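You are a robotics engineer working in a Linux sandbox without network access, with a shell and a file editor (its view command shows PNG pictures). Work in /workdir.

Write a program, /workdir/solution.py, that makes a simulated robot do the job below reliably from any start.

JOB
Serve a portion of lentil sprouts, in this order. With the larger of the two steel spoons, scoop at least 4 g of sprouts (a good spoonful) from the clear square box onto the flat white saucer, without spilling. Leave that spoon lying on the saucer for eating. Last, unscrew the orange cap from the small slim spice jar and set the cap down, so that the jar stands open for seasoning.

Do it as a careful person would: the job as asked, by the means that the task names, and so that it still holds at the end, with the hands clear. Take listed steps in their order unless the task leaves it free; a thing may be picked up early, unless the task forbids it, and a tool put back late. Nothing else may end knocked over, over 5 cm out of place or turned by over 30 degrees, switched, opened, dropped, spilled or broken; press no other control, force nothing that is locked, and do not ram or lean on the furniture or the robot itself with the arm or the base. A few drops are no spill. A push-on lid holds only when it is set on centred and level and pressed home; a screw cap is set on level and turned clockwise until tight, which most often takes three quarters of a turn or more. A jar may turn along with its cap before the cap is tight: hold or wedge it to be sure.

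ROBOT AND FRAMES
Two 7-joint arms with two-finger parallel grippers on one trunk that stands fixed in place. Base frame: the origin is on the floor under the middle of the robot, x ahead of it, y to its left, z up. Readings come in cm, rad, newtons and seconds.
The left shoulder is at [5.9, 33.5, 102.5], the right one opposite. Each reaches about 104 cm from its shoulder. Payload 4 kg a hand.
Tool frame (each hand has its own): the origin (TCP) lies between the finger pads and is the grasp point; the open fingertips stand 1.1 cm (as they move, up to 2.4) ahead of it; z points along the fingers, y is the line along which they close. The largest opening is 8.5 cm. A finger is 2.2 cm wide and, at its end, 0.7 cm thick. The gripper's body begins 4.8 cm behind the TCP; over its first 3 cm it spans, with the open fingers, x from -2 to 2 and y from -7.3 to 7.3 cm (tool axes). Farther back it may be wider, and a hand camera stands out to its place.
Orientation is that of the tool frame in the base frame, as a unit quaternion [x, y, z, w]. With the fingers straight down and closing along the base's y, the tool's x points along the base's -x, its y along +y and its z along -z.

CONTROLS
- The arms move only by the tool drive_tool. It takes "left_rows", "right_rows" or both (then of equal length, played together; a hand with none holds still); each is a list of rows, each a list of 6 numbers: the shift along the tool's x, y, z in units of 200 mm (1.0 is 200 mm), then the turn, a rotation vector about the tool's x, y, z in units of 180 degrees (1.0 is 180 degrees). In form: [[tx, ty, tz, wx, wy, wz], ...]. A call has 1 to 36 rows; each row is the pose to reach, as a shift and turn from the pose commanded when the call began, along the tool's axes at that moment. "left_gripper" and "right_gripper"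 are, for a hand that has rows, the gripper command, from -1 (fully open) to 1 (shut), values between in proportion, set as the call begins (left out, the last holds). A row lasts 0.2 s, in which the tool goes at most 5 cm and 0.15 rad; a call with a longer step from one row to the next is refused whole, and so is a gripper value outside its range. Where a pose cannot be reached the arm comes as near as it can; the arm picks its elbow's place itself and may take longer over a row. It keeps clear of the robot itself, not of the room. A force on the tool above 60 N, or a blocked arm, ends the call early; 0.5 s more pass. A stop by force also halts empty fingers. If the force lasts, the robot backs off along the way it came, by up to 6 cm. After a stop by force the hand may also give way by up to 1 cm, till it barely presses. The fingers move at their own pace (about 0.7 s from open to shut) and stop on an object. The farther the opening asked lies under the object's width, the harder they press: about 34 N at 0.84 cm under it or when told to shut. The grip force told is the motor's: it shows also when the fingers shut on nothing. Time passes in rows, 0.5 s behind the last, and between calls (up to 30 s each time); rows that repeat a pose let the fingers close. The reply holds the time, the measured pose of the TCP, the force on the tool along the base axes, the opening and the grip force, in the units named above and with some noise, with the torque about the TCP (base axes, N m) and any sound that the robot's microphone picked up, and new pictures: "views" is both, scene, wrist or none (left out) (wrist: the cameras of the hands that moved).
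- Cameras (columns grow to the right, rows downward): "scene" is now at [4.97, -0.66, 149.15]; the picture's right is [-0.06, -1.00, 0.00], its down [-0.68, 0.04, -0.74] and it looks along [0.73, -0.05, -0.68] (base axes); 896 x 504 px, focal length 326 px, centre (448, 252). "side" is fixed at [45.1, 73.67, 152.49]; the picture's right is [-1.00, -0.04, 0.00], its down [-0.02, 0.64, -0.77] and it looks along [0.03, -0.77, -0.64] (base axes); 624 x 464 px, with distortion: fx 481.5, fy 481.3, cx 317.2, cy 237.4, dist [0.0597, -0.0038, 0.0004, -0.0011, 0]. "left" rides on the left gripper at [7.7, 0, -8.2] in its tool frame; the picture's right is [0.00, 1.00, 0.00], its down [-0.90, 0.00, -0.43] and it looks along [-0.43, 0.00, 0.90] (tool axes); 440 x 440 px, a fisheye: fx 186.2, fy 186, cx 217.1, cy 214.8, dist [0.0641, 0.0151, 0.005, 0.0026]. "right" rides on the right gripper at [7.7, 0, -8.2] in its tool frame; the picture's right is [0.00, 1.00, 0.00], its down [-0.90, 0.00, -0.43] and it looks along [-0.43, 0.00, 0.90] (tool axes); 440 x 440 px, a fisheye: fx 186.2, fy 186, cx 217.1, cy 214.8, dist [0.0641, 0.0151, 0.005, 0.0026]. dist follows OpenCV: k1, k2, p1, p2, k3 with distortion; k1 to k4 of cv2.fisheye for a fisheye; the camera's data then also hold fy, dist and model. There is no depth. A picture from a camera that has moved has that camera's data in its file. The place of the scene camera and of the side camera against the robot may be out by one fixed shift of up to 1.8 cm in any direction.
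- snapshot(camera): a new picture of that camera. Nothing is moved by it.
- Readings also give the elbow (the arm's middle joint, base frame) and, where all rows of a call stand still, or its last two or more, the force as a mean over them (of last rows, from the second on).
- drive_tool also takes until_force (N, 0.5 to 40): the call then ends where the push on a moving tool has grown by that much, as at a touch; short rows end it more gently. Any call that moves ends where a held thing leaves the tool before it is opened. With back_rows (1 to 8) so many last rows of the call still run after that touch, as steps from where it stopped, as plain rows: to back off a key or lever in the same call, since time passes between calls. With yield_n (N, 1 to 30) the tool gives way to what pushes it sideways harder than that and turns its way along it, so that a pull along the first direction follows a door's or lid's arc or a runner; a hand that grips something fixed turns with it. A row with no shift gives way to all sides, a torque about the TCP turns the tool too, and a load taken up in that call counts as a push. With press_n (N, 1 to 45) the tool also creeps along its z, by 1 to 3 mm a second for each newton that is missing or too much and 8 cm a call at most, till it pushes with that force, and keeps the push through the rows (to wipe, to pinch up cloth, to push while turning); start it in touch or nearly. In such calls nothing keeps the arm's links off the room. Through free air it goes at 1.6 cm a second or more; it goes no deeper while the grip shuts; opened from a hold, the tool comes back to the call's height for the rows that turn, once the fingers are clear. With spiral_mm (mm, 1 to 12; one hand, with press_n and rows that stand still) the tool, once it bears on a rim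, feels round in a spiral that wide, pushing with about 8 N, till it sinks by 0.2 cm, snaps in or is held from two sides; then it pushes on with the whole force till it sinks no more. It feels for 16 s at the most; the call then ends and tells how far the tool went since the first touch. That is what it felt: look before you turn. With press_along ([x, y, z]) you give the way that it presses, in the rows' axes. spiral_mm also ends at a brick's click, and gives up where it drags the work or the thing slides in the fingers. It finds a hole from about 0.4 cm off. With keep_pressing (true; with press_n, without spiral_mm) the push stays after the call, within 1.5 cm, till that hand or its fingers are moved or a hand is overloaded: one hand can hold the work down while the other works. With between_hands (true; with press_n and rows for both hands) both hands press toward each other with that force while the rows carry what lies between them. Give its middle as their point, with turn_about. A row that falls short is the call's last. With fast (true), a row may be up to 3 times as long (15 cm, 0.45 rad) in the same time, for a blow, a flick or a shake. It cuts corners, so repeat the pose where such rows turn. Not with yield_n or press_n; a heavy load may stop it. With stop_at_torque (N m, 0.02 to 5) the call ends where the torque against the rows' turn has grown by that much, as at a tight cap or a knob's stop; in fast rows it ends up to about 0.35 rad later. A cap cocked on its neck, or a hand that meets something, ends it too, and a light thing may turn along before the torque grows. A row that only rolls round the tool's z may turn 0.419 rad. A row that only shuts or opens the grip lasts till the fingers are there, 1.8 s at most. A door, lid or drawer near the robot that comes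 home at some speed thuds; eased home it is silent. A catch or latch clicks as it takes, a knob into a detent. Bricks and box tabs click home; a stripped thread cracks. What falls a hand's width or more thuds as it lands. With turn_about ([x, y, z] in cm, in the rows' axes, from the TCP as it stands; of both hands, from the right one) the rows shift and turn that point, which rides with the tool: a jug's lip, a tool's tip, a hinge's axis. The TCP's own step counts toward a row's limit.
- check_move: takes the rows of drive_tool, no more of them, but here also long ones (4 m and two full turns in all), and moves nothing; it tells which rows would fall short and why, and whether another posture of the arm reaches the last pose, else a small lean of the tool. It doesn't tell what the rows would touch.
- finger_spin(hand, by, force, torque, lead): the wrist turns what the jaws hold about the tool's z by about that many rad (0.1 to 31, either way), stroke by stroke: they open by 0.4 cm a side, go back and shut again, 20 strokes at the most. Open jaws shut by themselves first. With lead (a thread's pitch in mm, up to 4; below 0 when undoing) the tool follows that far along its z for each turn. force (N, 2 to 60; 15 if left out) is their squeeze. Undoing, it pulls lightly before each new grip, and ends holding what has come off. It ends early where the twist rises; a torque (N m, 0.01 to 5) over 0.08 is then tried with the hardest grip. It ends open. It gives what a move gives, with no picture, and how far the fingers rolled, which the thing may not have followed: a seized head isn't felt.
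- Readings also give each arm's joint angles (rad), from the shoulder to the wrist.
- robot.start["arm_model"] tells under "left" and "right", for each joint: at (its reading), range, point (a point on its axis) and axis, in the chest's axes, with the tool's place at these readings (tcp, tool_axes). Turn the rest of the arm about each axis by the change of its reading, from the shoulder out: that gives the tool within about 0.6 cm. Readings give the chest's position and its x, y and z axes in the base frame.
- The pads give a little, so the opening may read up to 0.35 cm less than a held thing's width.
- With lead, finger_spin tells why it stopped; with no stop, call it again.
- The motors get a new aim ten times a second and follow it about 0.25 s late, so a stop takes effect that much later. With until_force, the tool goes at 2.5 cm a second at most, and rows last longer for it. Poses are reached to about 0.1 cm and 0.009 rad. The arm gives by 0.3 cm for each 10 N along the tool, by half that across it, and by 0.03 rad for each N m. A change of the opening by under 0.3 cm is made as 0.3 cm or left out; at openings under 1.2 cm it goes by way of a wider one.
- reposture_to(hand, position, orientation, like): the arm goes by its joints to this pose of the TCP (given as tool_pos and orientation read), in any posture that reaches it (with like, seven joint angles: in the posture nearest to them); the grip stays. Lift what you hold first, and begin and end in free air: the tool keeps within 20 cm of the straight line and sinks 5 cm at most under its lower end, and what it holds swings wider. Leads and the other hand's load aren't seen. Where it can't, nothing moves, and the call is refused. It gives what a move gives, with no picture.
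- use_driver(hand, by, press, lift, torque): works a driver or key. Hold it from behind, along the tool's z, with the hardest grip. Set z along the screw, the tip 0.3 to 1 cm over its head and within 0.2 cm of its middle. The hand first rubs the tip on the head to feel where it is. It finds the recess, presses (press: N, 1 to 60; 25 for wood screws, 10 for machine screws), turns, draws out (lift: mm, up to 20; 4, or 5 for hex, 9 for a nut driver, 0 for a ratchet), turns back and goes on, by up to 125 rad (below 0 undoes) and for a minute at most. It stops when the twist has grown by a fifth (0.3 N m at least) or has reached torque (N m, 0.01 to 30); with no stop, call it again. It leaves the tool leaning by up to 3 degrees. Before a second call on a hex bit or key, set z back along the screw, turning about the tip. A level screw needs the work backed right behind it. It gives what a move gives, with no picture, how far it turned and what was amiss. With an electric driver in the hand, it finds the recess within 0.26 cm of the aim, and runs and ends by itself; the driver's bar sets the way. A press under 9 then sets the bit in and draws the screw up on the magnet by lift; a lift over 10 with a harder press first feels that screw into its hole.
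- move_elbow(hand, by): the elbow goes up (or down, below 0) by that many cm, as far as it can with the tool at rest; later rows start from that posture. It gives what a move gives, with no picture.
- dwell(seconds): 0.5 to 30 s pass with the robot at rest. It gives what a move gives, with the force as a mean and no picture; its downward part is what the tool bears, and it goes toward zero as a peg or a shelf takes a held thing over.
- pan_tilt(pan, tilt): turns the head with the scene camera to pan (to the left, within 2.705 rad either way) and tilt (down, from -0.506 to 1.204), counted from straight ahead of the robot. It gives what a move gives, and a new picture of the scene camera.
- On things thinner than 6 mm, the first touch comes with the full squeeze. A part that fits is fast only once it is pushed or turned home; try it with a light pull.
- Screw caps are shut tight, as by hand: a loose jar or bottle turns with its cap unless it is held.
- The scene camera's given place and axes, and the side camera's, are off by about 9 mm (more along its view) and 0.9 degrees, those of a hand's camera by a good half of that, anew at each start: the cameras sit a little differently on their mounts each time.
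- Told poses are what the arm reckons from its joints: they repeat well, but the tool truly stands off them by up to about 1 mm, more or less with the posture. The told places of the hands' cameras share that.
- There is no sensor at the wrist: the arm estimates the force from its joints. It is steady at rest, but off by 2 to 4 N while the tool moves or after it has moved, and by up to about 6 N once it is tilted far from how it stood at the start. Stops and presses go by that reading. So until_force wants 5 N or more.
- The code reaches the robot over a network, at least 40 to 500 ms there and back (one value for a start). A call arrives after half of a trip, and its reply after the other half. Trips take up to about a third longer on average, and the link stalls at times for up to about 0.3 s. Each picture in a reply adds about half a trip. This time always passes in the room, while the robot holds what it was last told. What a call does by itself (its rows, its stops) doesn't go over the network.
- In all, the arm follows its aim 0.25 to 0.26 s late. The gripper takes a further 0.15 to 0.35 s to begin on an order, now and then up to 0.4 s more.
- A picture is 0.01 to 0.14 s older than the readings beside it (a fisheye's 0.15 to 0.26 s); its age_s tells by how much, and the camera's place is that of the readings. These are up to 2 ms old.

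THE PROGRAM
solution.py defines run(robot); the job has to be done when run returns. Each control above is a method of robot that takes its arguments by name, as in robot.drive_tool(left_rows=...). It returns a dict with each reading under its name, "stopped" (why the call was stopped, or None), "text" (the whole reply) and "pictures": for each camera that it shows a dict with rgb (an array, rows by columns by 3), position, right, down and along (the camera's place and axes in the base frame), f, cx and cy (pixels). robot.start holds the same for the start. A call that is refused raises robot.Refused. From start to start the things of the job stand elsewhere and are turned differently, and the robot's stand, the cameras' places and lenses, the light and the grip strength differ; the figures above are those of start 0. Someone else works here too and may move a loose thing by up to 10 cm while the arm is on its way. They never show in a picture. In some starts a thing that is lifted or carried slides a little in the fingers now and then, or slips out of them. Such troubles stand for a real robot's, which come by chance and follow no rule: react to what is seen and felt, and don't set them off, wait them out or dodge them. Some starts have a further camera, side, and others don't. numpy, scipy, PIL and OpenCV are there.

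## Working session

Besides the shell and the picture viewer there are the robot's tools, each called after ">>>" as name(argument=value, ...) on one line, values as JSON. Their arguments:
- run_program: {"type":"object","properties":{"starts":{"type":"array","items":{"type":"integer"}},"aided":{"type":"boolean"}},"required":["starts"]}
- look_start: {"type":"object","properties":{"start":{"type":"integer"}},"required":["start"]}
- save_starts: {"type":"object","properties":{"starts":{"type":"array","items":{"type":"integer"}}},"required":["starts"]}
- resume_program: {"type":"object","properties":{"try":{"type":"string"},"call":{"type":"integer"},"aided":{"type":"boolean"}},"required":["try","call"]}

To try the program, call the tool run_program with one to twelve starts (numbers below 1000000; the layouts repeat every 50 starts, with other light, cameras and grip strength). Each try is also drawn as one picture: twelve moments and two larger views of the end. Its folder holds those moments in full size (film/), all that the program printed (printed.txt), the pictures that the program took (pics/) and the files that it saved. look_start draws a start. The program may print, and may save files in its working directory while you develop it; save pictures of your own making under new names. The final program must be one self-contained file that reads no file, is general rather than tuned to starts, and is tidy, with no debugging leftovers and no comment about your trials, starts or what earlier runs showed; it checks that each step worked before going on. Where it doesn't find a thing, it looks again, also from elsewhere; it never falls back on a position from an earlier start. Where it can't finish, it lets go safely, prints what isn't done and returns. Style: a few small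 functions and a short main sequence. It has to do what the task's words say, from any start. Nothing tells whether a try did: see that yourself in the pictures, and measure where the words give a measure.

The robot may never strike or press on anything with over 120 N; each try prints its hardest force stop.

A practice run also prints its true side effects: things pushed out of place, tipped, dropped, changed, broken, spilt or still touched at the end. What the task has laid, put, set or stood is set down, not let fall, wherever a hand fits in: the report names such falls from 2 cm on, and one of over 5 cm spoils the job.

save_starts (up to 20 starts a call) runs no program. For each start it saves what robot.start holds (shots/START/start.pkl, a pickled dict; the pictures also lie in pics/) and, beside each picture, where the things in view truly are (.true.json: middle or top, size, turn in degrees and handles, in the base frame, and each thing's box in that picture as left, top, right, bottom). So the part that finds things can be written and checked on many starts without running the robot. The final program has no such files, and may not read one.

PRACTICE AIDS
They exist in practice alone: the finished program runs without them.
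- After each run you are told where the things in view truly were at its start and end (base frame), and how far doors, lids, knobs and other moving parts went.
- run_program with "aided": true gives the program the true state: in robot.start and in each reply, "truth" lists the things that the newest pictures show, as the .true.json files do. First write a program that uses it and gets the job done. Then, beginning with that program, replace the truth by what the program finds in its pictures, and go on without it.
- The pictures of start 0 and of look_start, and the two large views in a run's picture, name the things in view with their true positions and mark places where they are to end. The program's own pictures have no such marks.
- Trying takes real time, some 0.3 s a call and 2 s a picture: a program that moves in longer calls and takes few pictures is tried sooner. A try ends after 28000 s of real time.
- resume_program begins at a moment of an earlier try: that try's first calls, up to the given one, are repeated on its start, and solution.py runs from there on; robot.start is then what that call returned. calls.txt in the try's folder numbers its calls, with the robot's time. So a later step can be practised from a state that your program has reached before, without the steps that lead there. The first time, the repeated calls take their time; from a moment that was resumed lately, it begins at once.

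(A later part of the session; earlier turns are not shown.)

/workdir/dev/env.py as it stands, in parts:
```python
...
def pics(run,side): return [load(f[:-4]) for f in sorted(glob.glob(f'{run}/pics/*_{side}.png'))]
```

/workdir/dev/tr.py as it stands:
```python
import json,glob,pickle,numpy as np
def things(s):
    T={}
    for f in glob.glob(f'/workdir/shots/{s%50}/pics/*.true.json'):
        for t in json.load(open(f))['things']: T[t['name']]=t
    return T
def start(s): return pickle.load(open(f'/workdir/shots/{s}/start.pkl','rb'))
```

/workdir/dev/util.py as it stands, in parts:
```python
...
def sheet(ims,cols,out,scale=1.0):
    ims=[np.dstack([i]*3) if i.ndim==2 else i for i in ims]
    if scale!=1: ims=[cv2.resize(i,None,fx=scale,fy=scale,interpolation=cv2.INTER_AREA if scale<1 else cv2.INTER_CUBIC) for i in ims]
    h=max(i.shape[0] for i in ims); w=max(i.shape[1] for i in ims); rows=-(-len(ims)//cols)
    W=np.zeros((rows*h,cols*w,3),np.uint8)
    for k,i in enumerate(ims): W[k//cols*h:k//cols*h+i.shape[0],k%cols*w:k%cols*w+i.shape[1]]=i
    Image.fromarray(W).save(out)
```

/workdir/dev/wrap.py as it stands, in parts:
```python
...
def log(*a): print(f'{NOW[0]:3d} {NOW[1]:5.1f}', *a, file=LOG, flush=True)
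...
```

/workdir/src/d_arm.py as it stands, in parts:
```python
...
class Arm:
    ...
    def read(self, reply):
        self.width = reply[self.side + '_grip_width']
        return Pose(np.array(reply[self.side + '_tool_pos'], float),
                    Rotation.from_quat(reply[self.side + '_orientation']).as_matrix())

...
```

```bash
cd /workdir && cat src/f_spoon.py src/g_jar.py src/h_main.py; cat dev/wrap.py dev/build.sh dev/rep.sh dev/lg.sh dev/ed.py
```

```text
# ---------------------------------------------------------------- the spoon

SPOON_LINE = np.outer(np.linspace(-16, 3, 20), [1, 0, 0]) + UP
SPOON_OPENING = 2.8
PORTION = 4.8                   # grams, with a margin over the 4 that are asked for
GRAMS_PER_CM2 = 0.5             # of sprouts that lie thinly spread; a heap weighs more


def spoon_grasp(back, lean, roll=0.0, heading=0.0):
    """A tool pose in the spoon's frame, with the fingertips astride the handle and just off the counter."""
    axes = turned(0, 0, roll) @ hand(heading, lean)
    corner = 1.1 * abs(axes[2, 0]) + (SPOON_OPENING / 2 + 0.7) * abs(axes[2, 1])
    return Pose(np.array([-back, 0, 0.85]) - axes[:, 2] * (2.3 - (corner - 0.77) / axes[2, 2]), axes)


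WORKING_GRASPS = [spoon_grasp(back, lean) for lean in (0.5, 0.6, 0.42) for back in (9.0, 10.0)]
MOVING_GRASPS = [spoon_grasp(back, lean, side * roll, other_side * heading)
                 for roll, heading in ((0, 0), (0.2, 0), (0.3, 0), (0.2, 0.15), (0.4, 0), (0.3, 0.3))
                 for lean in (0.25, 0.0, 0.5, -0.25, 0.7) for back in (8.5, 10.5, 7.0, 12.0)
                 for side in (1, -1)[:1 + bool(roll)] for other_side in (1, -1)[:1 + bool(heading)]]


def grasp_stages(grasp):
    return [grasp.moved(height * UP) for height in (9, 2.5, 0)]


def can_grasp(kitchen, spoon, grasp):
    tool = spoon @ grasp
    points = tool.carry(hand_points(SPOON_OPENING))
    return (kitchen.right.at_ease(tool) and kitchen.right.at_ease(tool.moved(9 * UP))
            and points[:, 2].min() > TOP - 0.3 and kitchen.room(points) > 0)


def handier_places(kitchen):
    """Free places at which the spoon could be taken up for work, the nearest and most open first."""
    arm, spoon = kitchen.right, kitchen.where[SPOON]
    ground, found = kitchen.free_ground(vacated=spoon.carry(SPOON_LINE)), []
    for bowl in grid((58, -24), (12, 20), 4.0, 0.0).reshape(-1, 3):
        for swing in deg([0, 25, -25, 50, -50, 70, -70]):
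            place = Pose(bowl, turned(arm.outward(bowl) + swing))
            line = place.carry(SPOON_LINE)
            space = min(ground(line).min(), kitchen.room(line) - 5)
            if space > 0.5 and can_grasp(kitchen, place, WORKING_GRASPS[0]):
                way = apart(line[10], spoon.carry(SPOON_LINE)[10])
                found.append((0.15 * way + abs(swing) - min(space, 4), len(found), place))
    return [place for _, _, place in sorted(found)]


def plan_spoon_grasp(kitchen):
    """A grasp to work with; failing that, another grasp and a place to move the spoon to first."""
    arm, spoon = kitchen.right, kitchen.where[SPOON]
    for grasp in WORKING_GRASPS:
        if can_grasp(kitchen, spoon, grasp) and arm.reaches([spoon @ stage for stage in grasp_stages(grasp)]):
            return grasp_stages(grasp), None
    places = handier_places(kitchen)
    for grasp in (grasp for grasp in MOVING_GRASPS if can_grasp(kitchen, spoon, grasp)):
        over = grasp_stages(grasp)[0]
        for place in itertools.islice((place for place in places if can_grasp(kitchen, place, grasp)), 2):
            if arm.reaches([spoon @ over, spoon @ grasp, spoon @ over, place @ over, place @ grasp]):
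                return grasp_stages(grasp), place
    raise Trouble('the hand finds no way to take the spoon')


def carry_height(kitchen, grasp, goal):
    """How high the spoon has to be carried on its way to a goal."""
    arm = kitchen.right
    points = np.vstack([hand_points(1.0), grasp.inverse().carry(SPOON_LINE)])
    tools = [arm.pose_of(aim).moved(3 * UP) for aim in arm.route([goal], 2.0, 0.15)]
    return 3 if all(kitchen.room(tool.carry(points)) > 2.5 for tool in tools) else 9


def take_spoon(kitchen):
    """Pick the spoon up for work; returns the tool's pose in the spoon's frame."""
    arm = kitchen.right
    for _ in range(3):
        place = kitchen.approach(arm, SPOON, lambda: plan_spoon_grasp(kitchen), SPOON_OPENING)
        grasp = kitchen.where[SPOON].inverse() @ arm.pose
        arm.grip(0.65, 1.5)
        arm.rest = arm.pose if place is None else place @ grasp
        if place is None:
            arm.shift(9 * UP, step=2.0)
            return spoon_in_hand(arm, grasp)
        arm.put_down(carry_height(kitchen, grasp, arm.rest))
        arm.rise(11)
        kitchen.where[SPOON] = place
    raise Trouble('the spoon cannot be brought to lie handily')


def spoon_in_hand(arm, expected):
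    """The tool's pose in the frame of the spoon that it holds, as far as the hand's camera shows it."""
    spoon, rated = fit(arm.view(), SPOON, arm.pose @ expected.inverse(), [0.8, 0.4, 0, 0, 0, 0.05])
    return spoon.inverse() @ arm.pose if rated > SPOON.need else expected


def bowl_path(grasp, heading, steps):
    """Tool poses that put the bowl at (ahead, left, height) from a middle, with a pitch and roll in degrees."""
    return [Pose(turned(heading) @ step[:3], turned(heading, *deg(step[3:]))) @ grasp for step in np.array(steps, float)]


def plan_bowl_path(kitchen, shape, grasp, options):
    """The first of some (swing, steps) that the arm can go through at a thing, as tool poses in its frame."""
    arm, thing = kitchen.right, kitchen.where[shape]
    points = hand_points(arm.width)
    for strict in (True, False):
        for swing, steps in options:
            path = bowl_path(grasp, arm.outward(thing.place) + deg(swing), steps)
            tools = [thing @ pose for pose in path]
            clear = all(kitchen.room(tool.carry(np.vstack([points, grasp.inverse().carry(SPOON_LINE)])), shape) > 0.7
                        for tool in tools)
            if clear and strict == all(map(arm.at_ease, tools)) and arm.reaches(tools):
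                return path
    raise Trouble(f'the spoon cannot be worked at the {shape.name}')


def scoop(kitchen, grasp):
    """Slide the bowl into the sprouts, bring it up full, and rock it so that loose ones fall back."""
    def steps(pitch):
        return [(0, 0, 10, 10, 0), (-3.5, 0, 8.5, pitch, 0), (-3.5, 0, 4.8, pitch, 0), (0, 0, 2.3, min(pitch, 38), 0),
                (3, 0, 2, 26, 0), (3, 0, 4, 14, 0), (2, 0, 7.5, 0, 0),
                (2, 0, 7.5, 3, 12), (2, 0, 7.5, 3, -12), (2, 0, 10.3, -10, 0)]

    def plan():
        path = plan_bowl_path(kitchen, BOX, grasp, [(swing, steps(pitch)) for pitch in (42, 36, 30)
                                                    for swing in (0, -20, 20, -40, 40, -60)])
        return path[:3], path[3:]
    stroke = kitchen.approach(kitchen.right, BOX, plan)
    kitchen.right.go(*[kitchen.where[BOX] @ pose for pose in stroke], step=0.6, turn=0.05)


POUR = [(0, 0, 10.3, -10, 0), (0, 0, 4.8, -4, 0), (0, 0.7, 3.6, 0, 0), (-0.7, 0.9, 3.3, 22, 42), (-1, 1.1, 3.5, 30, 55),
        (-1, 1.5, 3.9, 35, 70), (-1, 2, 5, 35, 70), (1.5, 4.5, 6, 5, 0)]
LAY = [(2.7, 2, 6, 8, 0), (2.7, 2, 4, 8, 0), (2.7, 2, 0.9, 8, 0)]
SAUCER_SWINGS = (-30, -20, -40, -10, -50, 0, -65, 15)


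def pour(kitchen, grasp):
    """Tip the bowl out just over the saucer; returns the grasp as it is seen now, for the spoon may slide."""
    def plan():
        path = plan_bowl_path(kitchen, SAUCER, grasp, [(swing, POUR) for swing in SAUCER_SWINGS])
        return path[:2], path[2:]
    arm = kitchen.right
    tipping = kitchen.approach(arm, SAUCER, plan)
    seen = spoon_in_hand(arm, grasp)
    tipping = [kitchen.where[SAUCER] @ pose @ grasp.inverse() @ seen for pose in tipping]
    arm.go(*tipping[:2], step=1.0, turn=0.07)
    arm.go(*tipping[2:-1], step=0.5, turn=0.04)
    arm.go(tipping[-1], step=1.5, turn=0.1)
    return seen


def grams_on_saucer(kitchen):
    """The sprouts on the saucer, reckoned from the area that they cover."""
    view, middle = kitchen.right.view(), kitchen.where[SAUCER].place
    points = grid(middle, (7, 7), 0.1, 0.9)
    covered = (view.sample(view.warm, points) > 0.27) & (np.linalg.norm((points - middle)[..., :2], axis=2) < 7)
    return covered.sum() * 0.1 ** 2 * GRAMS_PER_CM2


def lay_spoon(kitchen, grasp):
    def plan():
        path = plan_bowl_path(kitchen, SAUCER, grasp, [(swing, LAY) for swing in SAUCER_SWINGS])
        return path[:2], path[2]
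    arm = kitchen.right
    down = kitchen.approach(arm, SAUCER, plan)
    arm.go(kitchen.where[SAUCER] @ down, step=0.3, touch=6)
    kitchen.where[SPOON] = arm.pose @ grasp.inverse()
    arm.release(1.4)
    arm.shift(4 * UP, step=1.0)
    arm.shift(6 * UP)
    arm.confirm('spoon', lambda view: 1 - china(view), kitchen.where[SPOON].place + UP)


def serve(kitchen):
    """Put a portion on the saucer and lay the spoon beside it."""
    kitchen.survey((BOX, SAUCER, JAR, SPOON))
    if kitchen.served >= PORTION and apart(kitchen.where[SPOON].carry(SPOON_LINE)[10], kitchen.where[SAUCER].place) < 6:
        return
    grasp = take_spoon(kitchen)
    for spoonful in itertools.count():
        if kitchen.served >= PORTION:
            break
        if spoonful == 4:
            raise Trouble('too few sprouts reach the saucer')
        scoop(kitchen, grasp)
        grasp = pour(kitchen, grasp)
        kitchen.served = grams_on_saucer(kitchen)
        kitchen.right.rise(14)
    lay_spoon(kitchen, grasp)


# ---------------------------------------------------------------- the jar

JAR_OPENING = 6.0
JAR_HELD_OUT = Pose(at((52, 6), 9), turned(deg(75)))    # both arms reach it here; x is the holding hand's way


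def jar_stages(heading):
    """Tool poses in the jar's frame that lead to a hold on its body from the side."""
    return [Pose(height * UP - back * unit(heading), hand(heading, deg(72)))
            for back, height in ((8, 13), (4.5, 7), (0.8, 4.3))]


def plan_jar_grasp(kitchen):
    """The stages that take the jar with the most room to spare."""
    arm, jar, points, found = kitchen.right, kitchen.where[JAR], hand_points(JAR_OPENING), []
    spoon = kitchen.where[SPOON].carry(SPOON_LINE)
    for swing in deg(range(-80, 100, 4)):
        stages = jar_stages(arm.outward(jar.place) + swing)
        tools = [jar @ stage for stage in stages + [stages[-1].moved(9 * UP)]]
        swept = np.vstack([tool.carry(points) for tool in tools[1:3]])
        room = min(kitchen.room(swept, JAR), np.linalg.norm(swept[:, None] - spoon, axis=2).min() - 2)
        if room > -1.5:
            cost = 0.8 * abs(swing - 0.6) - min(room, 2.0) + 1.5 * (not all(map(arm.at_ease, tools)))
            found.append((cost, swing, stages, tools))
    for _, _, stages, tools in sorted(found):
        if arm.reaches(tools):
            return stages, None
    raise Trouble('the hand finds no way to take the jar')


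def jar_in_hand(arm, grasp):
    jar, rated = fit(arm.view(), JAR, arm.pose @ grasp.inverse(), [0.8, 0.8, 0.8, 0, 0, 0])
    if rated < JAR.need:
        raise Trouble('the cap is not seen in front of the hand that holds the jar')
    return jar


def unscrew(holder, turner, grasp):
    """Hold the jar out between the shoulders and turn the cap, stroke by stroke, until it lifts off."""
    holder.go(JAR_HELD_OUT @ Pose(np.zeros(3), turned(-grasp.heading)) @ grasp, step=3.0)
    first, last = (hand(JAR_HELD_OUT.heading + swing) for swing in deg([-40, 40]))
    turner.go(Pose(JAR_HELD_OUT.place + [-6, 14, 17], first), opening=6.0)
    turner.go(Pose(jar_in_hand(holder, grasp).place + 16 * UP, first))
    place = jar_in_hand(holder, grasp).place + 10.8 * UP
    for stroke in range(12):
        turner.go(Pose(place, first), step=1.5, turn=0.4 if stroke else 0.14)
        turner.grip(3.5, 4.15)
        place = place + 0.07 * UP
        turner.go(Pose(place, last), turn=0.25 if stroke else 0.1)
        if stroke >= 3:
            if not turner.shift(1.5 * UP, step=0.25, touch=10):
                turner.shift(4 * UP, step=2.0)
                return
            turner.go(Pose(place, last))
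        turner.release(1.5)
    raise Trouble('the cap does not come off')


def cap_place(kitchen):
    """The tool's pose for setting the cap down on an open spot of the counter, clear of the hand with the jar."""
    arm, holder, ground, points, found = kitchen.left, kitchen.right, kitchen.free_ground(), hand_points(6.0), []
    taken = np.vstack([kitchen.where[SPOON].carry(SPOON_LINE), holder.rest.carry(points)])
    for spot in grid((48, 30), (14, 22), 2.0, 0.0).reshape(-1, 3):
        tool = Pose(spot + 2.3 * UP, hand(np.pi / 2))
        space = min(ground(spot[None])[0], kitchen.room(spot[None]), np.linalg.norm(taken - spot, axis=1).min() - 3)
        if space > 2.5 and apart(spot, JAR_HELD_OUT.place) > 15 and arm.at_ease(tool) and kitchen.room(tool.carry(points)) > 1.5:
            found.append((0.1 * spot[0] + 0.05 * apart(spot, arm.aim) - min(space, 6), len(found), tool))
    for _, _, tool in sorted(found)[:20]:
        if arm.reaches([tool.moved(20 * UP), tool]):
            return tool
    raise Trouble('there is no free spot for the cap')


def take_jar(kitchen):
    """Pick the jar up with the right hand; returns the tool's pose in the jar's frame."""
    arm = kitchen.right
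    arm.rise(16)
    kitchen.approach(arm, JAR, lambda: plan_jar_grasp(kitchen), JAR_OPENING)
    arm.grip(3.9, 4.7)
    arm.rest = arm.pose
    arm.shift(9 * UP, step=2.0)
    return kitchen.where[JAR].inverse() @ arm.rest


def open_jar(kitchen):
    """Unscrew the cap, set it down and stand the jar back in its place."""
    holder, turner = kitchen.right, kitchen.left
    if kitchen.cap_is_off:
        raise Trouble('the cap is off, but cap and jar were not both seen to be set down')
    grasp = take_jar(kitchen)
    spot = cap_place(kitchen)
    unscrew(holder, turner, grasp)
    kitchen.cap_is_off, turner.rest = True, spot
    turner.put_down(22)
    turner.confirm('cap', orange, at(spot.place, 1.8))
    turner.park()
    holder.put_down(9)
    holder.go(kitchen.where[JAR] @ jar_stages(grasp.heading)[0], step=2.0)
    holder.confirm('jar', orange, at(kitchen.where[JAR].place, 6.3))
    holder.rise(20)


# ---------------------------------------------------------------- the job

def attempt(kitchen, step):
    """Do a step, and start it afresh with empty hands when it goes wrong; returns whether it got done."""
    for _ in range(5):
        try:
            step(kitchen)
            return True
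        except (Trouble, kitchen.robot.Refused) as trouble:
            print('Trouble:', trouble)
        try:
            kitchen.left.let_go()
            kitchen.right.let_go()
        except (Trouble, kitchen.robot.Refused) as trouble:
            print('The hands cannot be cleared:', trouble)
            break
    return False


def run(robot):
    kitchen = Kitchen(robot)
    if not attempt(kitchen, serve):
        print('Not done: the sprouts are not served with the spoon on the saucer, and the jar is shut.')
    elif not attempt(kitchen, open_jar):
        print('Not done: the sprouts are served, but the jar does not stand open with its cap set down.')


# ---- dev logging
import traceback, pickle
_run, _fit, _calibrate = run, fit, calibrate
LOG = open('log.txt', 'w'); TRUTH = {}; NOW = [0, 0]
def log(*a): print(f'{NOW[0]:3d} {NOW[1]:5.1f}', *a, file=LOG, flush=True)
np.set_printoptions(precision=2, suppress=True, linewidth=170)
class Proxy:
    def __init__(s, robot): s.r = robot; s.start = robot.start; s.Refused = robot.Refused; s.note(robot.start)
    def note(s, r):
        for t in r.get('truth', []):
            old = TRUTH.get(t['name'])
            if old and t['name'] not in ('spoon', 'lid', 'spice jar', 'lemon') and np.linalg.norm(np.subtract(old['centre'], t['centre'])) > 0.25: log('MOVED', t['name'], old['centre'], t['centre'], t['yaw'])
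            TRUTH[t['name']] = t
    def __getattr__(s, name):
        f = getattr(s.r, name)
        def call(**k):
            r = f(**k)
            if name != 'check_move': NOW[0] += 1
            NOW[1] = r.get('time', NOW[1]); s.note(r)
            if name == 'drive_tool':
                side = 'left' if 'left_rows' in k else 'right'
                log('  go', side[0], len(k[side + '_rows']), np.array(r[side + '_tool_pos']), 'w', r[side + '_grip_width'], 'F', np.array(r[side + '_wrist_force']).round(0), 'Tz', r[side + '_torque'][2], 'q', np.array(r[side + '_joint angles'])[4:], 'el', round(r[side + '_elbow'][2]), r['stopped'] or '', 'REACH' * ('reach' in r['text']))
                if r['stopped'] and 'until_force' not in k: log('TEXT', r['text'][:300].replace('\n', ' | '))
            if name == 'check_move' and 'fall short' in r['text']: log('  check', r['text'][:110].replace('\n', ' '))
            return r
        return call
def error(shape, pose):
    t = TRUTH.get({'spice jar': 'lid'}.get(shape.name, shape.name))
    if not t or not pose: return str(pose and pose.place)
    c = pose.carry(np.array({'spoon': [-6.5, 0, .9], 'spice jar': [0, 0, 9.4], 'saucer': [0, 0, .9], 'sprout box': [0, 0, 3.3]}[shape.name]))
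    return f"true {t['centre']} y{t['yaw']} t{t['tilt']} err {c - t['centre']}" + (f" {np.degrees(wrap(pose.heading - deg(t['yaw']))):.0f}deg" if shape is SPOON else '')
RATED = []
def fit(view, shape, guess, freedom=None):
    pose, rated = _fit(view, shape, guess, freedom); RATED.append(rated)
    if freedom: log('INHAND', shape.name, error(shape, pose), f'r{rated:.2f}', 'shift', pose.place - guess.place)
    return pose, rated
def calibrate(p, m):
    mount, n = _calibrate(p, m); log('CAL', mount[:3], np.degrees(mount[3:]), n); return mount, n
def traced(owner, name, after):
    f = owner[name] if isinstance(owner, dict) else getattr(owner, name)
    def g(*a, **k):
        RATED.clear(); out = f(*a, **k); after(out, *a); return out
    if isinstance(owner, dict): owner[name] = g
    else: setattr(owner, name, g)
G = globals()
def held(arm):
    t = TRUTH.get('spoon')
    return f"| held {arm.pose.inverse().carry(np.array(t['centre']))} t{t['tilt']}" if t and arm.rest else ''
traced(Kitchen, 'look', lambda out, k, arm, shape: log('LOOK', shape.name, f'off {out:.1f}', error(shape, k.where[shape]), f'r{max(RATED):.2f} n{len(RATED)}', held(arm)))
traced(Arm, 'confirm', lambda out, arm, what, *a: log('CONFIRM', what))
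traced(Arm, 'view', lambda out, arm: log('  VIEW', arm.side))
traced(Kitchen, 'search', lambda out, k, shape: log('SEARCH', shape.name, error(shape, out)))
def surveyed(out, k, shapes):
    for shape, pose in k.where.items(): log('SURVEY', shape.name, error(shape, pose))
    pickle.dump(dict(where={s.name: tuple(p) for s, p in k.where.items()}, bare=k.bare, left=k.left.mount, right=k.right.mount), open('survey.pkl', 'wb'))
traced(Kitchen, 'survey', surveyed)
traced(G, 'grams_on_saucer', lambda out, k: log('GRAMS', round(out, 2), 'area', round(out / GRAMS_PER_CM2, 1)))
traced(G, 'plan_spoon_grasp', lambda out, k: log('PLAN spoon', out[0][-1].place, out[0][-1].axes[:, 2], out[1] and (out[1].place, round(np.degrees(out[1].heading)))))
traced(G, 'plan_bowl_path', lambda out, k, shape, *a: log('PLAN', shape.name, round(np.degrees(out[0].heading)), 'lean', round(np.degrees(np.arcsin(out[1].axes[2, 0])))))
traced(G, 'plan_jar_grasp', lambda out, k: log('PLAN jar', round(np.degrees(out[0][0].heading)), 'room', round(k.room((k.where[JAR] @ out[0][-1]).carry(hand_points(JAR_OPENING)), JAR), 1)))
traced(G, 'cap_place', lambda out, *a: log('PLAN cap', out.place))
_init = Trouble.__init__
def _tr(self, *a): log('TROUBLE', *a); _init(self, *a)
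Trouble.__init__ = _tr
def run(robot):
    try: _run(Proxy(robot))
    except Exception: log(traceback.format_exc()); print(traceback.format_exc()[-300:])
    log('END', {n: (t['centre'], t['yaw'], t['tilt']) for n, t in TRUTH.items() if n in ('spoon', 'saucer', 'lid', 'spice jar', 'sprout box')})
#!/bin/bash
cd /workdir; cat src/[a-z]_*.py > solution.py; [ "$1" = dev ] && cat dev/wrap.py >> solution.py; python3 -c "import ast;ast.parse(open('solution.py').read())"; wc -l solution.py
#!/bin/bash
# short digest of a batch
for d in /workdir/runs/$1_*; do echo -n "${d#*start}: A"; grep GRAMS $d/log.txt | awk '{printf " %s", $6}'; echo -n " held"; grep 'held \[' $d/log.txt | sed 's/.*held//; s/  */ /g' | sed -n '$p' | tr -d '\n'; echo -n " nudge:"; grep -E 'LOOK.* off ([3-9]|[1-9][0-9]|inf)' $d/log.txt | awk '{printf " %s", $4}'; echo -n " | "; grep -c -e SEARCH $d/log.txt | tr -d '\n'; grep MOVED $d/log.txt | awk '{print $4}' | sort -u | tr '\n' ' '; grep 'PLAN jar' $d/log.txt | tail -1 | cut -c15- | tr -d '\n'; echo " minr $(grep LOOK $d/log.txt | grep -o ' r[0-9.-]* n' | tr -d ' rn' | sort -n | head -1)"; done
#!/bin/bash
# lg.sh RUNDIR from_time nlines
grep -v -e VIEW -e TEXT -e check -e SURVEY -e CAL /workdir/runs/$1/log.txt | awk -v t=$2 '$2>=t' | head -$3 | sed 's/ q \[.*\] el/ el/; s/ Tz [-0-9.]*//; s/ n[0-9]* / /; s/stopped in row/row/; s/(.* hand): the//; s/  */ /g' | cut -c1-${4:-125}
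def sub(p, old, new):
    p='/workdir/'+p; s=open(p).read(); assert s.count(old)==1,(p,old,s.count(old)); open(p,'w').write(s.replace(old,new))
def between(p, a, b, new):
    p='/workdir/'+p; s=open(p).read(); i=s.index(a); j=s.index(b,i) if b else len(s); open(p,'w').write(s[:i]+new+s[j:])
```

```bash
cd /workdir && ls runs | tail -30; ls runs/020_start14 runs/020_start14/pics | head -80; dev/lg.sh 020_start14 200 60 170
```

```text
013_start36
014_start3
015_start0
016_start0
017_start1
017_start10
017_start13
017_start2
017_start23
017_start28
017_start33
017_start4
017_start5
017_start6
017_start7
017_start8
018_start28
019_start7
020_start10
020_start11
020_start12
020_start13
020_start14
020_start15
020_start16
020_start17
020_start18
020_start33
020_start4
020_start9
runs/020_start14:
calls.txt
film
film.png
log.txt
pics
printed.txt
solution.py
survey.pkl

runs/020_start14/pics:
000_left.json
000_left.png
000_right.json
000_right.png
000_scene.json
000_scene.png
000_side.json
000_side.png
004_scene.json
004_scene.png
007_left.json
007_left.png
011_left.json
011_left.png
015_left.json
015_left.png
018_left.json
018_left.png
023_right.json
023_right.png
027_right.json
027_right.png
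031_right.json
031_right.png
034_right.json
034_right.png
038_right.json
038_right.png
040_right.json
040_right.png
043_right.json
043_right.png
046_right.json
046_right.png
050_right.json
050_right.png
052_right.json
052_right.png
054_right.json
054_right.png
075_scene.json
075_scene.png
078_left.json
078_left.png
082_left.json
082_left.png
085_left.json
085_left.png
089_left.json
089_left.png
094_right.json
094_right.png
097_right.json
097_right.png
101_right.json
101_right.png
104_right.json
104_right.png
108_right.json
108_right.png
110_right.json
110_right.png
112_right.json
112_right.png
116_right.json
116_right.png
119_right.json
119_right.png
121_right.json
106 204.3 go r 36 [ 45.01 -2.68 100.56] w 0.97 F [-1. -0. 1.] el 143 
107 207.4 go r 12 [ 44.81 -3.24 101.18] w 0.97 F [-0. 2. 1.] el 144 
107 207.4 PLAN saucer 24 lean 33
108 211.2 go r 14 [ 37.2 19.87 101.15] w 0.97 F [0. 2. 2.] el 139 
109 211.2 LOOK saucer off 0.2 true [46.3, 24.1, 90.9] y-87.0 t0 err [ 0.16 -0.04 0. ] r0.64 | held [ 1.75 -0.06 3.19] t10
110 213.0 go r 4 [37.54 20.07 96.73] w 0.97 F [-1. 1. 1.] el 137 
111 213.0 LOOK saucer off 0.1 true [46.3, 24.1, 90.9] y-87.0 t0 err [0.05 0.01 0. ] r0.79 | held [ 1.82 -0.05 3.12] t4
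112 213.0 INHAND spoon true [40.4, 21.3, 95.1] y24.0 t4 err [0.12 0.26 0.15] -3deg r0.47 shift [ 0.16 -0.13 0.01]
113 218.2 go r 19 [38.62 19.25 98.56] w 0.97 F [0. 1. 2.] el 132 
114 223.7 go r 24 [ 38.74 19.92 101.09] w 0.97 F [-0. 0. 1.] el 126 
115 228.3 go r 19 [37.43 24.48 99.52] w 0.97 F [0. 2. 0.] el 134 
116 228.3 GRAMS 4.98 area 10.0
117 229.9 go r 3 [ 37.4 24.53 104.03] w 0.97 F [ 0. -0. 0.] el 135 
117 229.9 PLAN saucer 28 lean 21
118 231.6 go r 4 [39.8 22.86 99.95] w 0.97 F [-0. 1. 1.] el 134 
119 231.6 LOOK saucer off 0.1 true [46.3, 24.1, 90.9] y-87.0 t0 err [-0.04 -0.02 0. ] r0.70 | held [1.9 0.02 3.14] t9
120 233.3 go r 3 [39.6 22.79 97.89] w 0.97 F [0. 0. 1.] el 134 
121 233.3 LOOK saucer off 0.1 true [46.3, 24.1, 90.9] y-87.0 t0 err [0.05 0.03 0. ] r0.70 | held [ 1.79 -0.07 3.2 ] t9
122 236.7 go r 12 [39.71 22.86 94.89] w 0.97 F [0. 0. 2.] el 133 
123 238.4 go r 3 [39.71 22.86 94.87] w 2.42 F [-1. 1. 2.] el 133 
124 240.4 go r 6 [39.71 22.89 98.9 ] w 2.42 F [0. 1. 1.] el 134 
125 241.7 go r 3 [ 39.73 22.86 104.86] w 2.42 F [-0. 0. 0.] el 135 
126 241.7 TROUBLE the spoon is not seen where it was put
128 245.1 go l 3 [ 29.98 49.95 114.02] w 8.5 F [ 0. 1. -2.] el 145 
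129 246.2 go l 2 [ 30. 50.07 113.92] w 8.5 F [ 1. 0. -3.] el 144 
131 249.7 go r 3 [ 39.74 22.86 104.87] w 4.1 F [-1. 0. 1.] el 135 
132 250.8 go r 2 [ 39.75 22.83 105.99] w 4.1 F [0. 2. 0.] el 135 
133 255.6 go r 20 [ 30.03 -50.01 114.19] w 4.1 F [ 0. -0. -1.] el 144 
134 256.8 go l 2 [ 30. 50.07 113.93] w 8.5 F [ 0. 0. -2.] el 144 
135 257.9 go r 2 [ 30.05 -49.96 114.19] w 4.1 F [ 0. -0. -1.] el 144 
137 260.4 go l 7 [ 49.96 41.97 110.87] w 8.5 F [-1. 0. -2.] el 142 
140 265.6 go l 15 [ 38.98 24.03 110.87] w 8.5 F [-0. -1. -2.] el 143 
143 270.4 go l 12 [ 51.96 10.02 110.82] w 8.5 F [-1. 2. -1.] el 138 
146 275.0 go l 12 [ 63. 18.08 110.85] w 8.5 F [-0. -2. -4.] el 139 
149 280.6 go l 13 [ 29.96 50.04 113.96] w 8.5 F [ 0. -1. -2.] el 139 
150 282.8 go r 7 [ 50.04 -41.92 111.15] w 8.5 F [-0. 0. -0.] el 142 
153 288.1 go r 15 [ 39.01 -23.97 111.15] w 8.5 F [0. 1. 1.] el 144 
156 292.7 go r 12 [ 52.01 -9.94 111.02] w 8.5 F [ 0. -0. 0.] el 138 
159 297.4 go r 12 [ 63.07 -17.99 111.1 ] w 8.5 F [-1. 2. 0.] el 140 
161 298.6 TROUBLE the hand finds no way to take the spoon
163 309.3 go l 3 [ 29.96 50.03 113.96] w 8.5 F [-1. -0. -2.] el 139 
164 310.4 go l 2 [ 30.02 50. 114.01] w 8.5 F [-1. 1. -2.] el 140 
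166 313.5 go r 3 [ 63.07 -17.97 111.07] w 8.5 F [-1. 1. 0.] el 140 
167 316.9 go r 13 [ 29.96 -50.06 113.95] w 8.5 F [1. 0. 1.] el 145 
168 318.0 go l 2 [ 30.03 49.99 114.01] w 8.5 F [-2. 0. -2.] el 139 
169 319.1 go r 2 [ 30.01 -50.04 113.94] w 8.5 F [1. 1. 1.] el 145 
171 321.8 go l 7 [ 50.03 41.95 110.95] w 8.5 F [-1. -2. -2.] el 132 
174 327.1 go l 15 [ 38.93 23.97 110.9 ] w 8.5 F [ 1. 0. -0.] el 143 
177 331.7 go l 12 [ 51.99 9.95 110.85] w 8.5 F [ 0. 0. -2.] el 137 
180 336.4 go l 12 [ 62.95 17.96 110.88] w 8.5 F [ 1. -3. -2.] el 140 
183 342.0 go l 13 [ 29.92 49.99 113.99] w 8.5 F [ 1. -1. -0.] el 144 
184 344.2 go r 7 [ 50.01 -41.97 110.96] w 8.5 F [0. 0. 1.] el 140 
187 349.5 go r 15 [ 38.95 -24. 110.92] w 8.5 F [1. 1. 0.] el 141 
190 354.1 go r 12 [ 51.96 -10.08 111.02] w 8.5 F [ 0. 1. -1.] el 133 
193 358.8 go r 12 [ 62.95 -18.02 111.05] w 8.5 F [-1. 2. 0.] el 137 
195 360.0 TROUBLE the hand finds no way to take the spoon
197 371.6 go l 3 [ 30. 49.95 113.98] w 8.5 F [ 0. -2. 1.] el 145 
198 372.7 go l 2 [ 30.01 50.07 114.03] w 8.5 F [ 0. -2. 0.] el 144 
200 375.7 go r 3 [ 62.95 -18.01 111.04] w 8.5 F [-1. 2. 0.] el 137 
201 379.0 go r 13 [ 29.96 -49.92 114.01] w 8.5 F [-0. 0. 0.] el 144 
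```

```bash
cd /workdir && for d in runs/020_*; do echo $d; cat $d/printed.txt | cut -c1-200; done; cat dev/env.py dev/util.py dev/t_roll.py dev/t_plan.py dev/t_mock.py
```

```text
runs/020_start10
Trouble: the controller broke the call off; the robot may have moved
Trouble: the hand does not get to the spoon
runs/020_start11
runs/020_start12
Trouble: the controller broke the call off; the robot may have moved
runs/020_start13
Trouble: the controller broke the call off; the robot may have moved
The hands cannot be cleared: the right hand was stopped: out of reach
Not done: the sprouts are not served with the spoon on the saucer, and the jar is shut.
runs/020_start14
Trouble: the controller broke the call off; the robot may have moved
Trouble: the spoon is not seen where it was put
Trouble: the hand finds no way to take the spoon
Trouble: the hand finds no way to take the spoon
Trouble: the hand finds no way to take the spoon
Not done: the sprouts are not served with the spoon on the saucer, and the jar is shut.
runs/020_start15
Trouble: the controller broke the call off; the robot may have moved
t['centre'])) > 0.25: log('MOVED', t['name'], old['centre'], t['centre'], t['yaw'])
                                                                                                                                                                                               ~^^^^^^^
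KeyError: 'yaw'

runs/020_start16
Trouble: the controller broke the call off; the robot may have moved
Trouble: the controller broke the call off; the robot may have moved
runs/020_start17
Trouble: the controller broke the call off; the robot may have moved
Trouble: the controller broke the call off; the robot may have moved
Trouble: the right hand has lost what it held
runs/020_start18
Trouble: the right hand has lost what it held
Trouble: the right hand has lost what it held
Trouble: the controller broke the call off; the robot may have moved
Trouble: the controller broke the call off; the robot may have moved
Trouble: the right hand has lost what it held
Not done: the sprouts are not served with the spoon on the saucer, and the jar is shut.
runs/020_start33
runs/020_start4
Trouble: the right hand has lost what it held
Trouble: the controller broke the call off; the robot may have moved
Trouble: the controller broke the call off; the robot may have moved
Trouble: the right hand was stopped: out of reach
Trouble: the cap is off, but cap and jar were not both seen to be set down
Trouble: the cap is off, but cap and jar were not both seen to be set down
Trouble: the cap is off, but cap and jar were not both seen to be set down
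Trouble: the cap is off, but cap and jar were not both seen to be set down
Not done: the sprouts are served, but the jar does not stand open with its cap set down.
runs/020_start9
Trouble: the controller broke the call off; the robot may have moved
Trouble: the right hand has lost what it held
Trouble: the controller broke the call off; the robot may have moved
Trouble: the cap is not seen in front of the hand that holds the jar
import sys,glob,json,pickle,time,os
sys.path.insert(0,'/workdir/dev')
from util import load,sheet
from tr import things,start
import numpy as np, warnings
warnings.filterwarnings('ignore')
np.set_printoptions(precision=2,suppress=True,linewidth=170)
for f in sorted(glob.glob('/workdir/src/[a-z]_*.py')): exec(compile(open(f).read(),f,'exec'))
RUNS=sorted(glob.glob('/workdir/runs/010_*')+glob.glob('/workdir/runs/011_*'))
def pics(run,side): return [load(f[:-4]) for f in sorted(glob.glob(f'{run}/pics/*_{side}.png'))]
import json,numpy as np,cv2,sys,pickle
sys.path.insert(0,'/workdir/dev')
from PIL import Image
def load(path):
    c=json.load(open(path+'.json')); c['rgb']=np.array(Image.open(path+'.png').convert('RGB'))
    for k in('position','right','down','along'): c[k]=np.array(c[k])
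    return c
def sheet(ims,cols,out,scale=1.0):
    ims=[np.dstack([i]*3) if i.ndim==2 else i for i in ims]
    if scale!=1: ims=[cv2.resize(i,None,fx=scale,fy=scale,interpolation=cv2.INTER_AREA if scale<1 else cv2.INTER_CUBIC) for i in ims]
    h=max(i.shape[0] for i in ims); w=max(i.shape[1] for i in ims); rows=-(-len(ims)//cols)
    W=np.zeros((rows*h,cols*w,3),np.uint8)
    for k,i in enumerate(ims): W[k//cols*h:k//cols*h+i.shape[0],k%cols*w:k%cols*w+i.shape[1]]=i
    Image.fromarray(W).save(out)
from env import *
import re
def mount(run,side='right'): return pickle.load(open(run+'/survey.pkl','rb'))[side]
def stone(run,side='right'): return np.mean([View(p).stone for p in pics(run,side)[1:5]],axis=0)
def logged(run,tags,side='right'):
    """pictures of a hand paired with the log line that follows each"""
    L=open(run+'/log.txt').read().split('\n'); nxt=[L[i+1] for i,l in enumerate(L) if 'VIEW '+side in l]
    P=pics(run,side)[1:]; assert len(P)==len(nxt),(len(P),len(nxt)); return [(p,l) for p,l in zip(P,nxt) if re.search(tags,l)]
def truepose(l):
    m=re.search(r'true \[(.*?)\] y(\S+) t(\d+)',l); c=np.array(eval(m[1])); y=deg(float(m[2]))
    return Pose(c+6.5*unit(y)-0.9*UP,turned(y)),int(m[3])
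if __name__=='__main__':
  for run in sorted(glob.glob('/workdir/runs/'+sys.argv[1]+'*')):
    o=run[-7:]; st=stone(run)
    for p,l in logged(run,'(LOOK|INHAND) spoon')[:8]:
        g,t=truepose(l); o+=' %.0f/%.0f'%tuple(100*fit(View(p,mount(run),s),SPOON,g)[1] for s in (None,st))
    print(o)
from env import *
class Fake:
    Refused=ValueError
    def __init__(s,n): s.start=start(n)
    def check_move(s,**k): return {'text':'ok'}
def kitchen(n):
    k=Kitchen(Fake(n)); T=things(n)
    for name,sh in {'spoon':SPOON,'sprout box':BOX,'saucer':SAUCER,'spice jar':JAR}.items():
        k.where[sh]=Pose(at(T[name]['centre'],0),turned(deg(T[name]['yaw']) if sh is SPOON else 0))
    k.where[SPOON]=k.where[SPOON]@Pose(np.array([6.5,0,0]),np.eye(3))
    k.ground=grid(WORK_MIDDLE,WORK_REACH,0.2,0.); k.bare=k.ground[...,0]>k.where[BOX].place[0]-11
    return k
if __name__=='__main__':
  for n in range(40):
    k=kitchen(n); t=time.time(); o=f'{n:2d}'
    try:
        st,pl=plan_spoon_grasp(k); o+=f' spoon y{np.degrees(k.where[SPOON].heading):4.0f} z{st[-1].axes[:,2]} h{np.degrees(st[-1].heading):.0f}'+(f' -> {pl.place[:2]} {np.degrees(pl.heading):.0f}' if pl else '')
        g=WORKING_GRASPS[0]; k.right.width=1.
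        p=plan_bowl_path(k,BOX,g,[(sw,[(0,0,10,10,0),(-3.5,0,8.5,pi,0),(0,0,2.3,min(pi,38),0),(2,0,9.5,-8,0)]) for pi in (42,36,30) for sw in (0,-20,20,-40,40,-60)])
        o+=f' | scoop {np.degrees(p[0].heading-k.right.outward(k.where[BOX].place)):.0f} p{28.6-np.degrees(np.arcsin(p[1].axes[2,0])):.0f}'
        p=plan_bowl_path(k,SAUCER,g,[(sw,POUR) for sw in SAUCER_SWINGS]); o+=f' pour {np.degrees(p[0].heading-k.right.outward(k.where[SAUCER].place)):.0f}'
        p=plan_bowl_path(k,SAUCER,g,[(sw,LAY) for sw in SAUCER_SWINGS]); o+=f' lay {np.degrees(p[0].heading-k.right.outward(k.where[SAUCER].place)):.0f}'
        k.where[SPOON]=k.where[SAUCER]@p[-1]@g.inverse()
        st,arm=plan_jar_grasp(k,(k.right,k.left)); o+=f' | jar {arm.side} {np.degrees(st[0].heading):.0f} z{st[-1].place[2]} room {k.room((k.where[JAR]@st[-1]).carry(hand_points(JAR_OPENING)),JAR):.1f}'
    except Trouble as e: o+=' TROUBLE '+str(e)
    print(o,f'{time.time()-t:.1f}s')
from t_plan import *
import env
class Mock(Fake):
    def __init__(s,n):
        s.start=start(n); s.st={k:v for k,v in s.start.items()}; s.t=0; s.calls=0
        s.P={a:Pose(np.array(s.st[a+'_tool_pos']),Rotation.from_quat(s.st[a+'_orientation']).as_matrix()) for a in('left','right')}; s.n=0
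    def dwell(s,**k): pass
    def snapshot(s,camera): return s.start
    def drive_tool(s,**k):
        a='left' if 'left_rows' in k else 'right'; rows=np.array(k[a+'_rows']); assert len(rows)<=36
        ps=[s.P[a]]+[s.P[a]@Pose(r[:3]*20,Rotation.from_rotvec(r[3:]*np.pi).as_matrix()) for r in rows]
        for p,q in zip(ps,ps[1:]):
            d=p.inverse()@q; w=Rotation.from_matrix(d.axes).as_rotvec()
            assert np.linalg.norm(d.place)<=5 and (np.linalg.norm(w)<=0.15 or (np.linalg.norm(w[:2])<1e-3 and abs(w[2])<=0.419)),(d.place,w)
        s.P[a]=ps[-1]; s.t+=0.2*len(rows)+0.6; s.calls+=1
        s.st[a+'_tool_pos']=ps[-1].place; s.st[a+'_orientation']=Rotation.from_matrix(ps[-1].axes).as_quat()
        g=k.get(a+'_gripper')
        if g is not None: s.st[a+'_grip_width']=(1-g)*4.25 if g<1 else (1.0 if ps[-1].place[2]<93.5 else 4.0)
        s.st['stopped']=None; s.st['text']=''; return s.st
for n in map(int,sys.argv[1:]):
    k0=kitchen(n); r=Mock(n); k=Kitchen(r)
    env.find=lambda views,shape,m,re: k0.where[shape]
    env.fit=lambda v,sh,g,f=None:(g,0.9)
    env.grams_on_saucer=lambda k:k.served+5
    env.calibrate=lambda p,m:(np.zeros(6),0)
    env.bare_counter=lambda v:(k0.ground,k0.bare)
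    Arm.confirm=lambda *a:0; t1=r.t; serve(k); t2=r.t; open_jar(k); print(n,round(t1),round(t2),round(r.t),r.calls,k.left.aim,k.right.aim)
```

```bash
cd /workdir/dev && cat > t_show.py <<'EOF'
from t_roll import *
run='/workdir/runs/'+sys.argv[1]; side=sys.argv[2]; t0,t1=float(sys.argv[3]),float(sys.argv[4])
L=open(run+'/log.txt').read().split('\n'); V=[l for l in L if 'VIEW '+side in l]
P=pics(run,side)[1:]
ims=[]
for p,l in zip(P,V):
    t=float(l.split()[1])
    if t0<=t<=t1:
        im=p['rgb'].copy(); cv2.putText(im,f'{t}',(5,20),0,0.6,(255,255,0),2); ims.append(im)
n=len(ims); print(n)
sheet(ims,min(n,int(sys.argv[5]) if len(sys.argv)>5 else 4),'/tmp/a.png',float(sys.argv[6]) if len(sys.argv)>6 else 1.0)
EOF
python3 t_show.py 020_start14 right 225 245 2 1.3
```

```text
4
```

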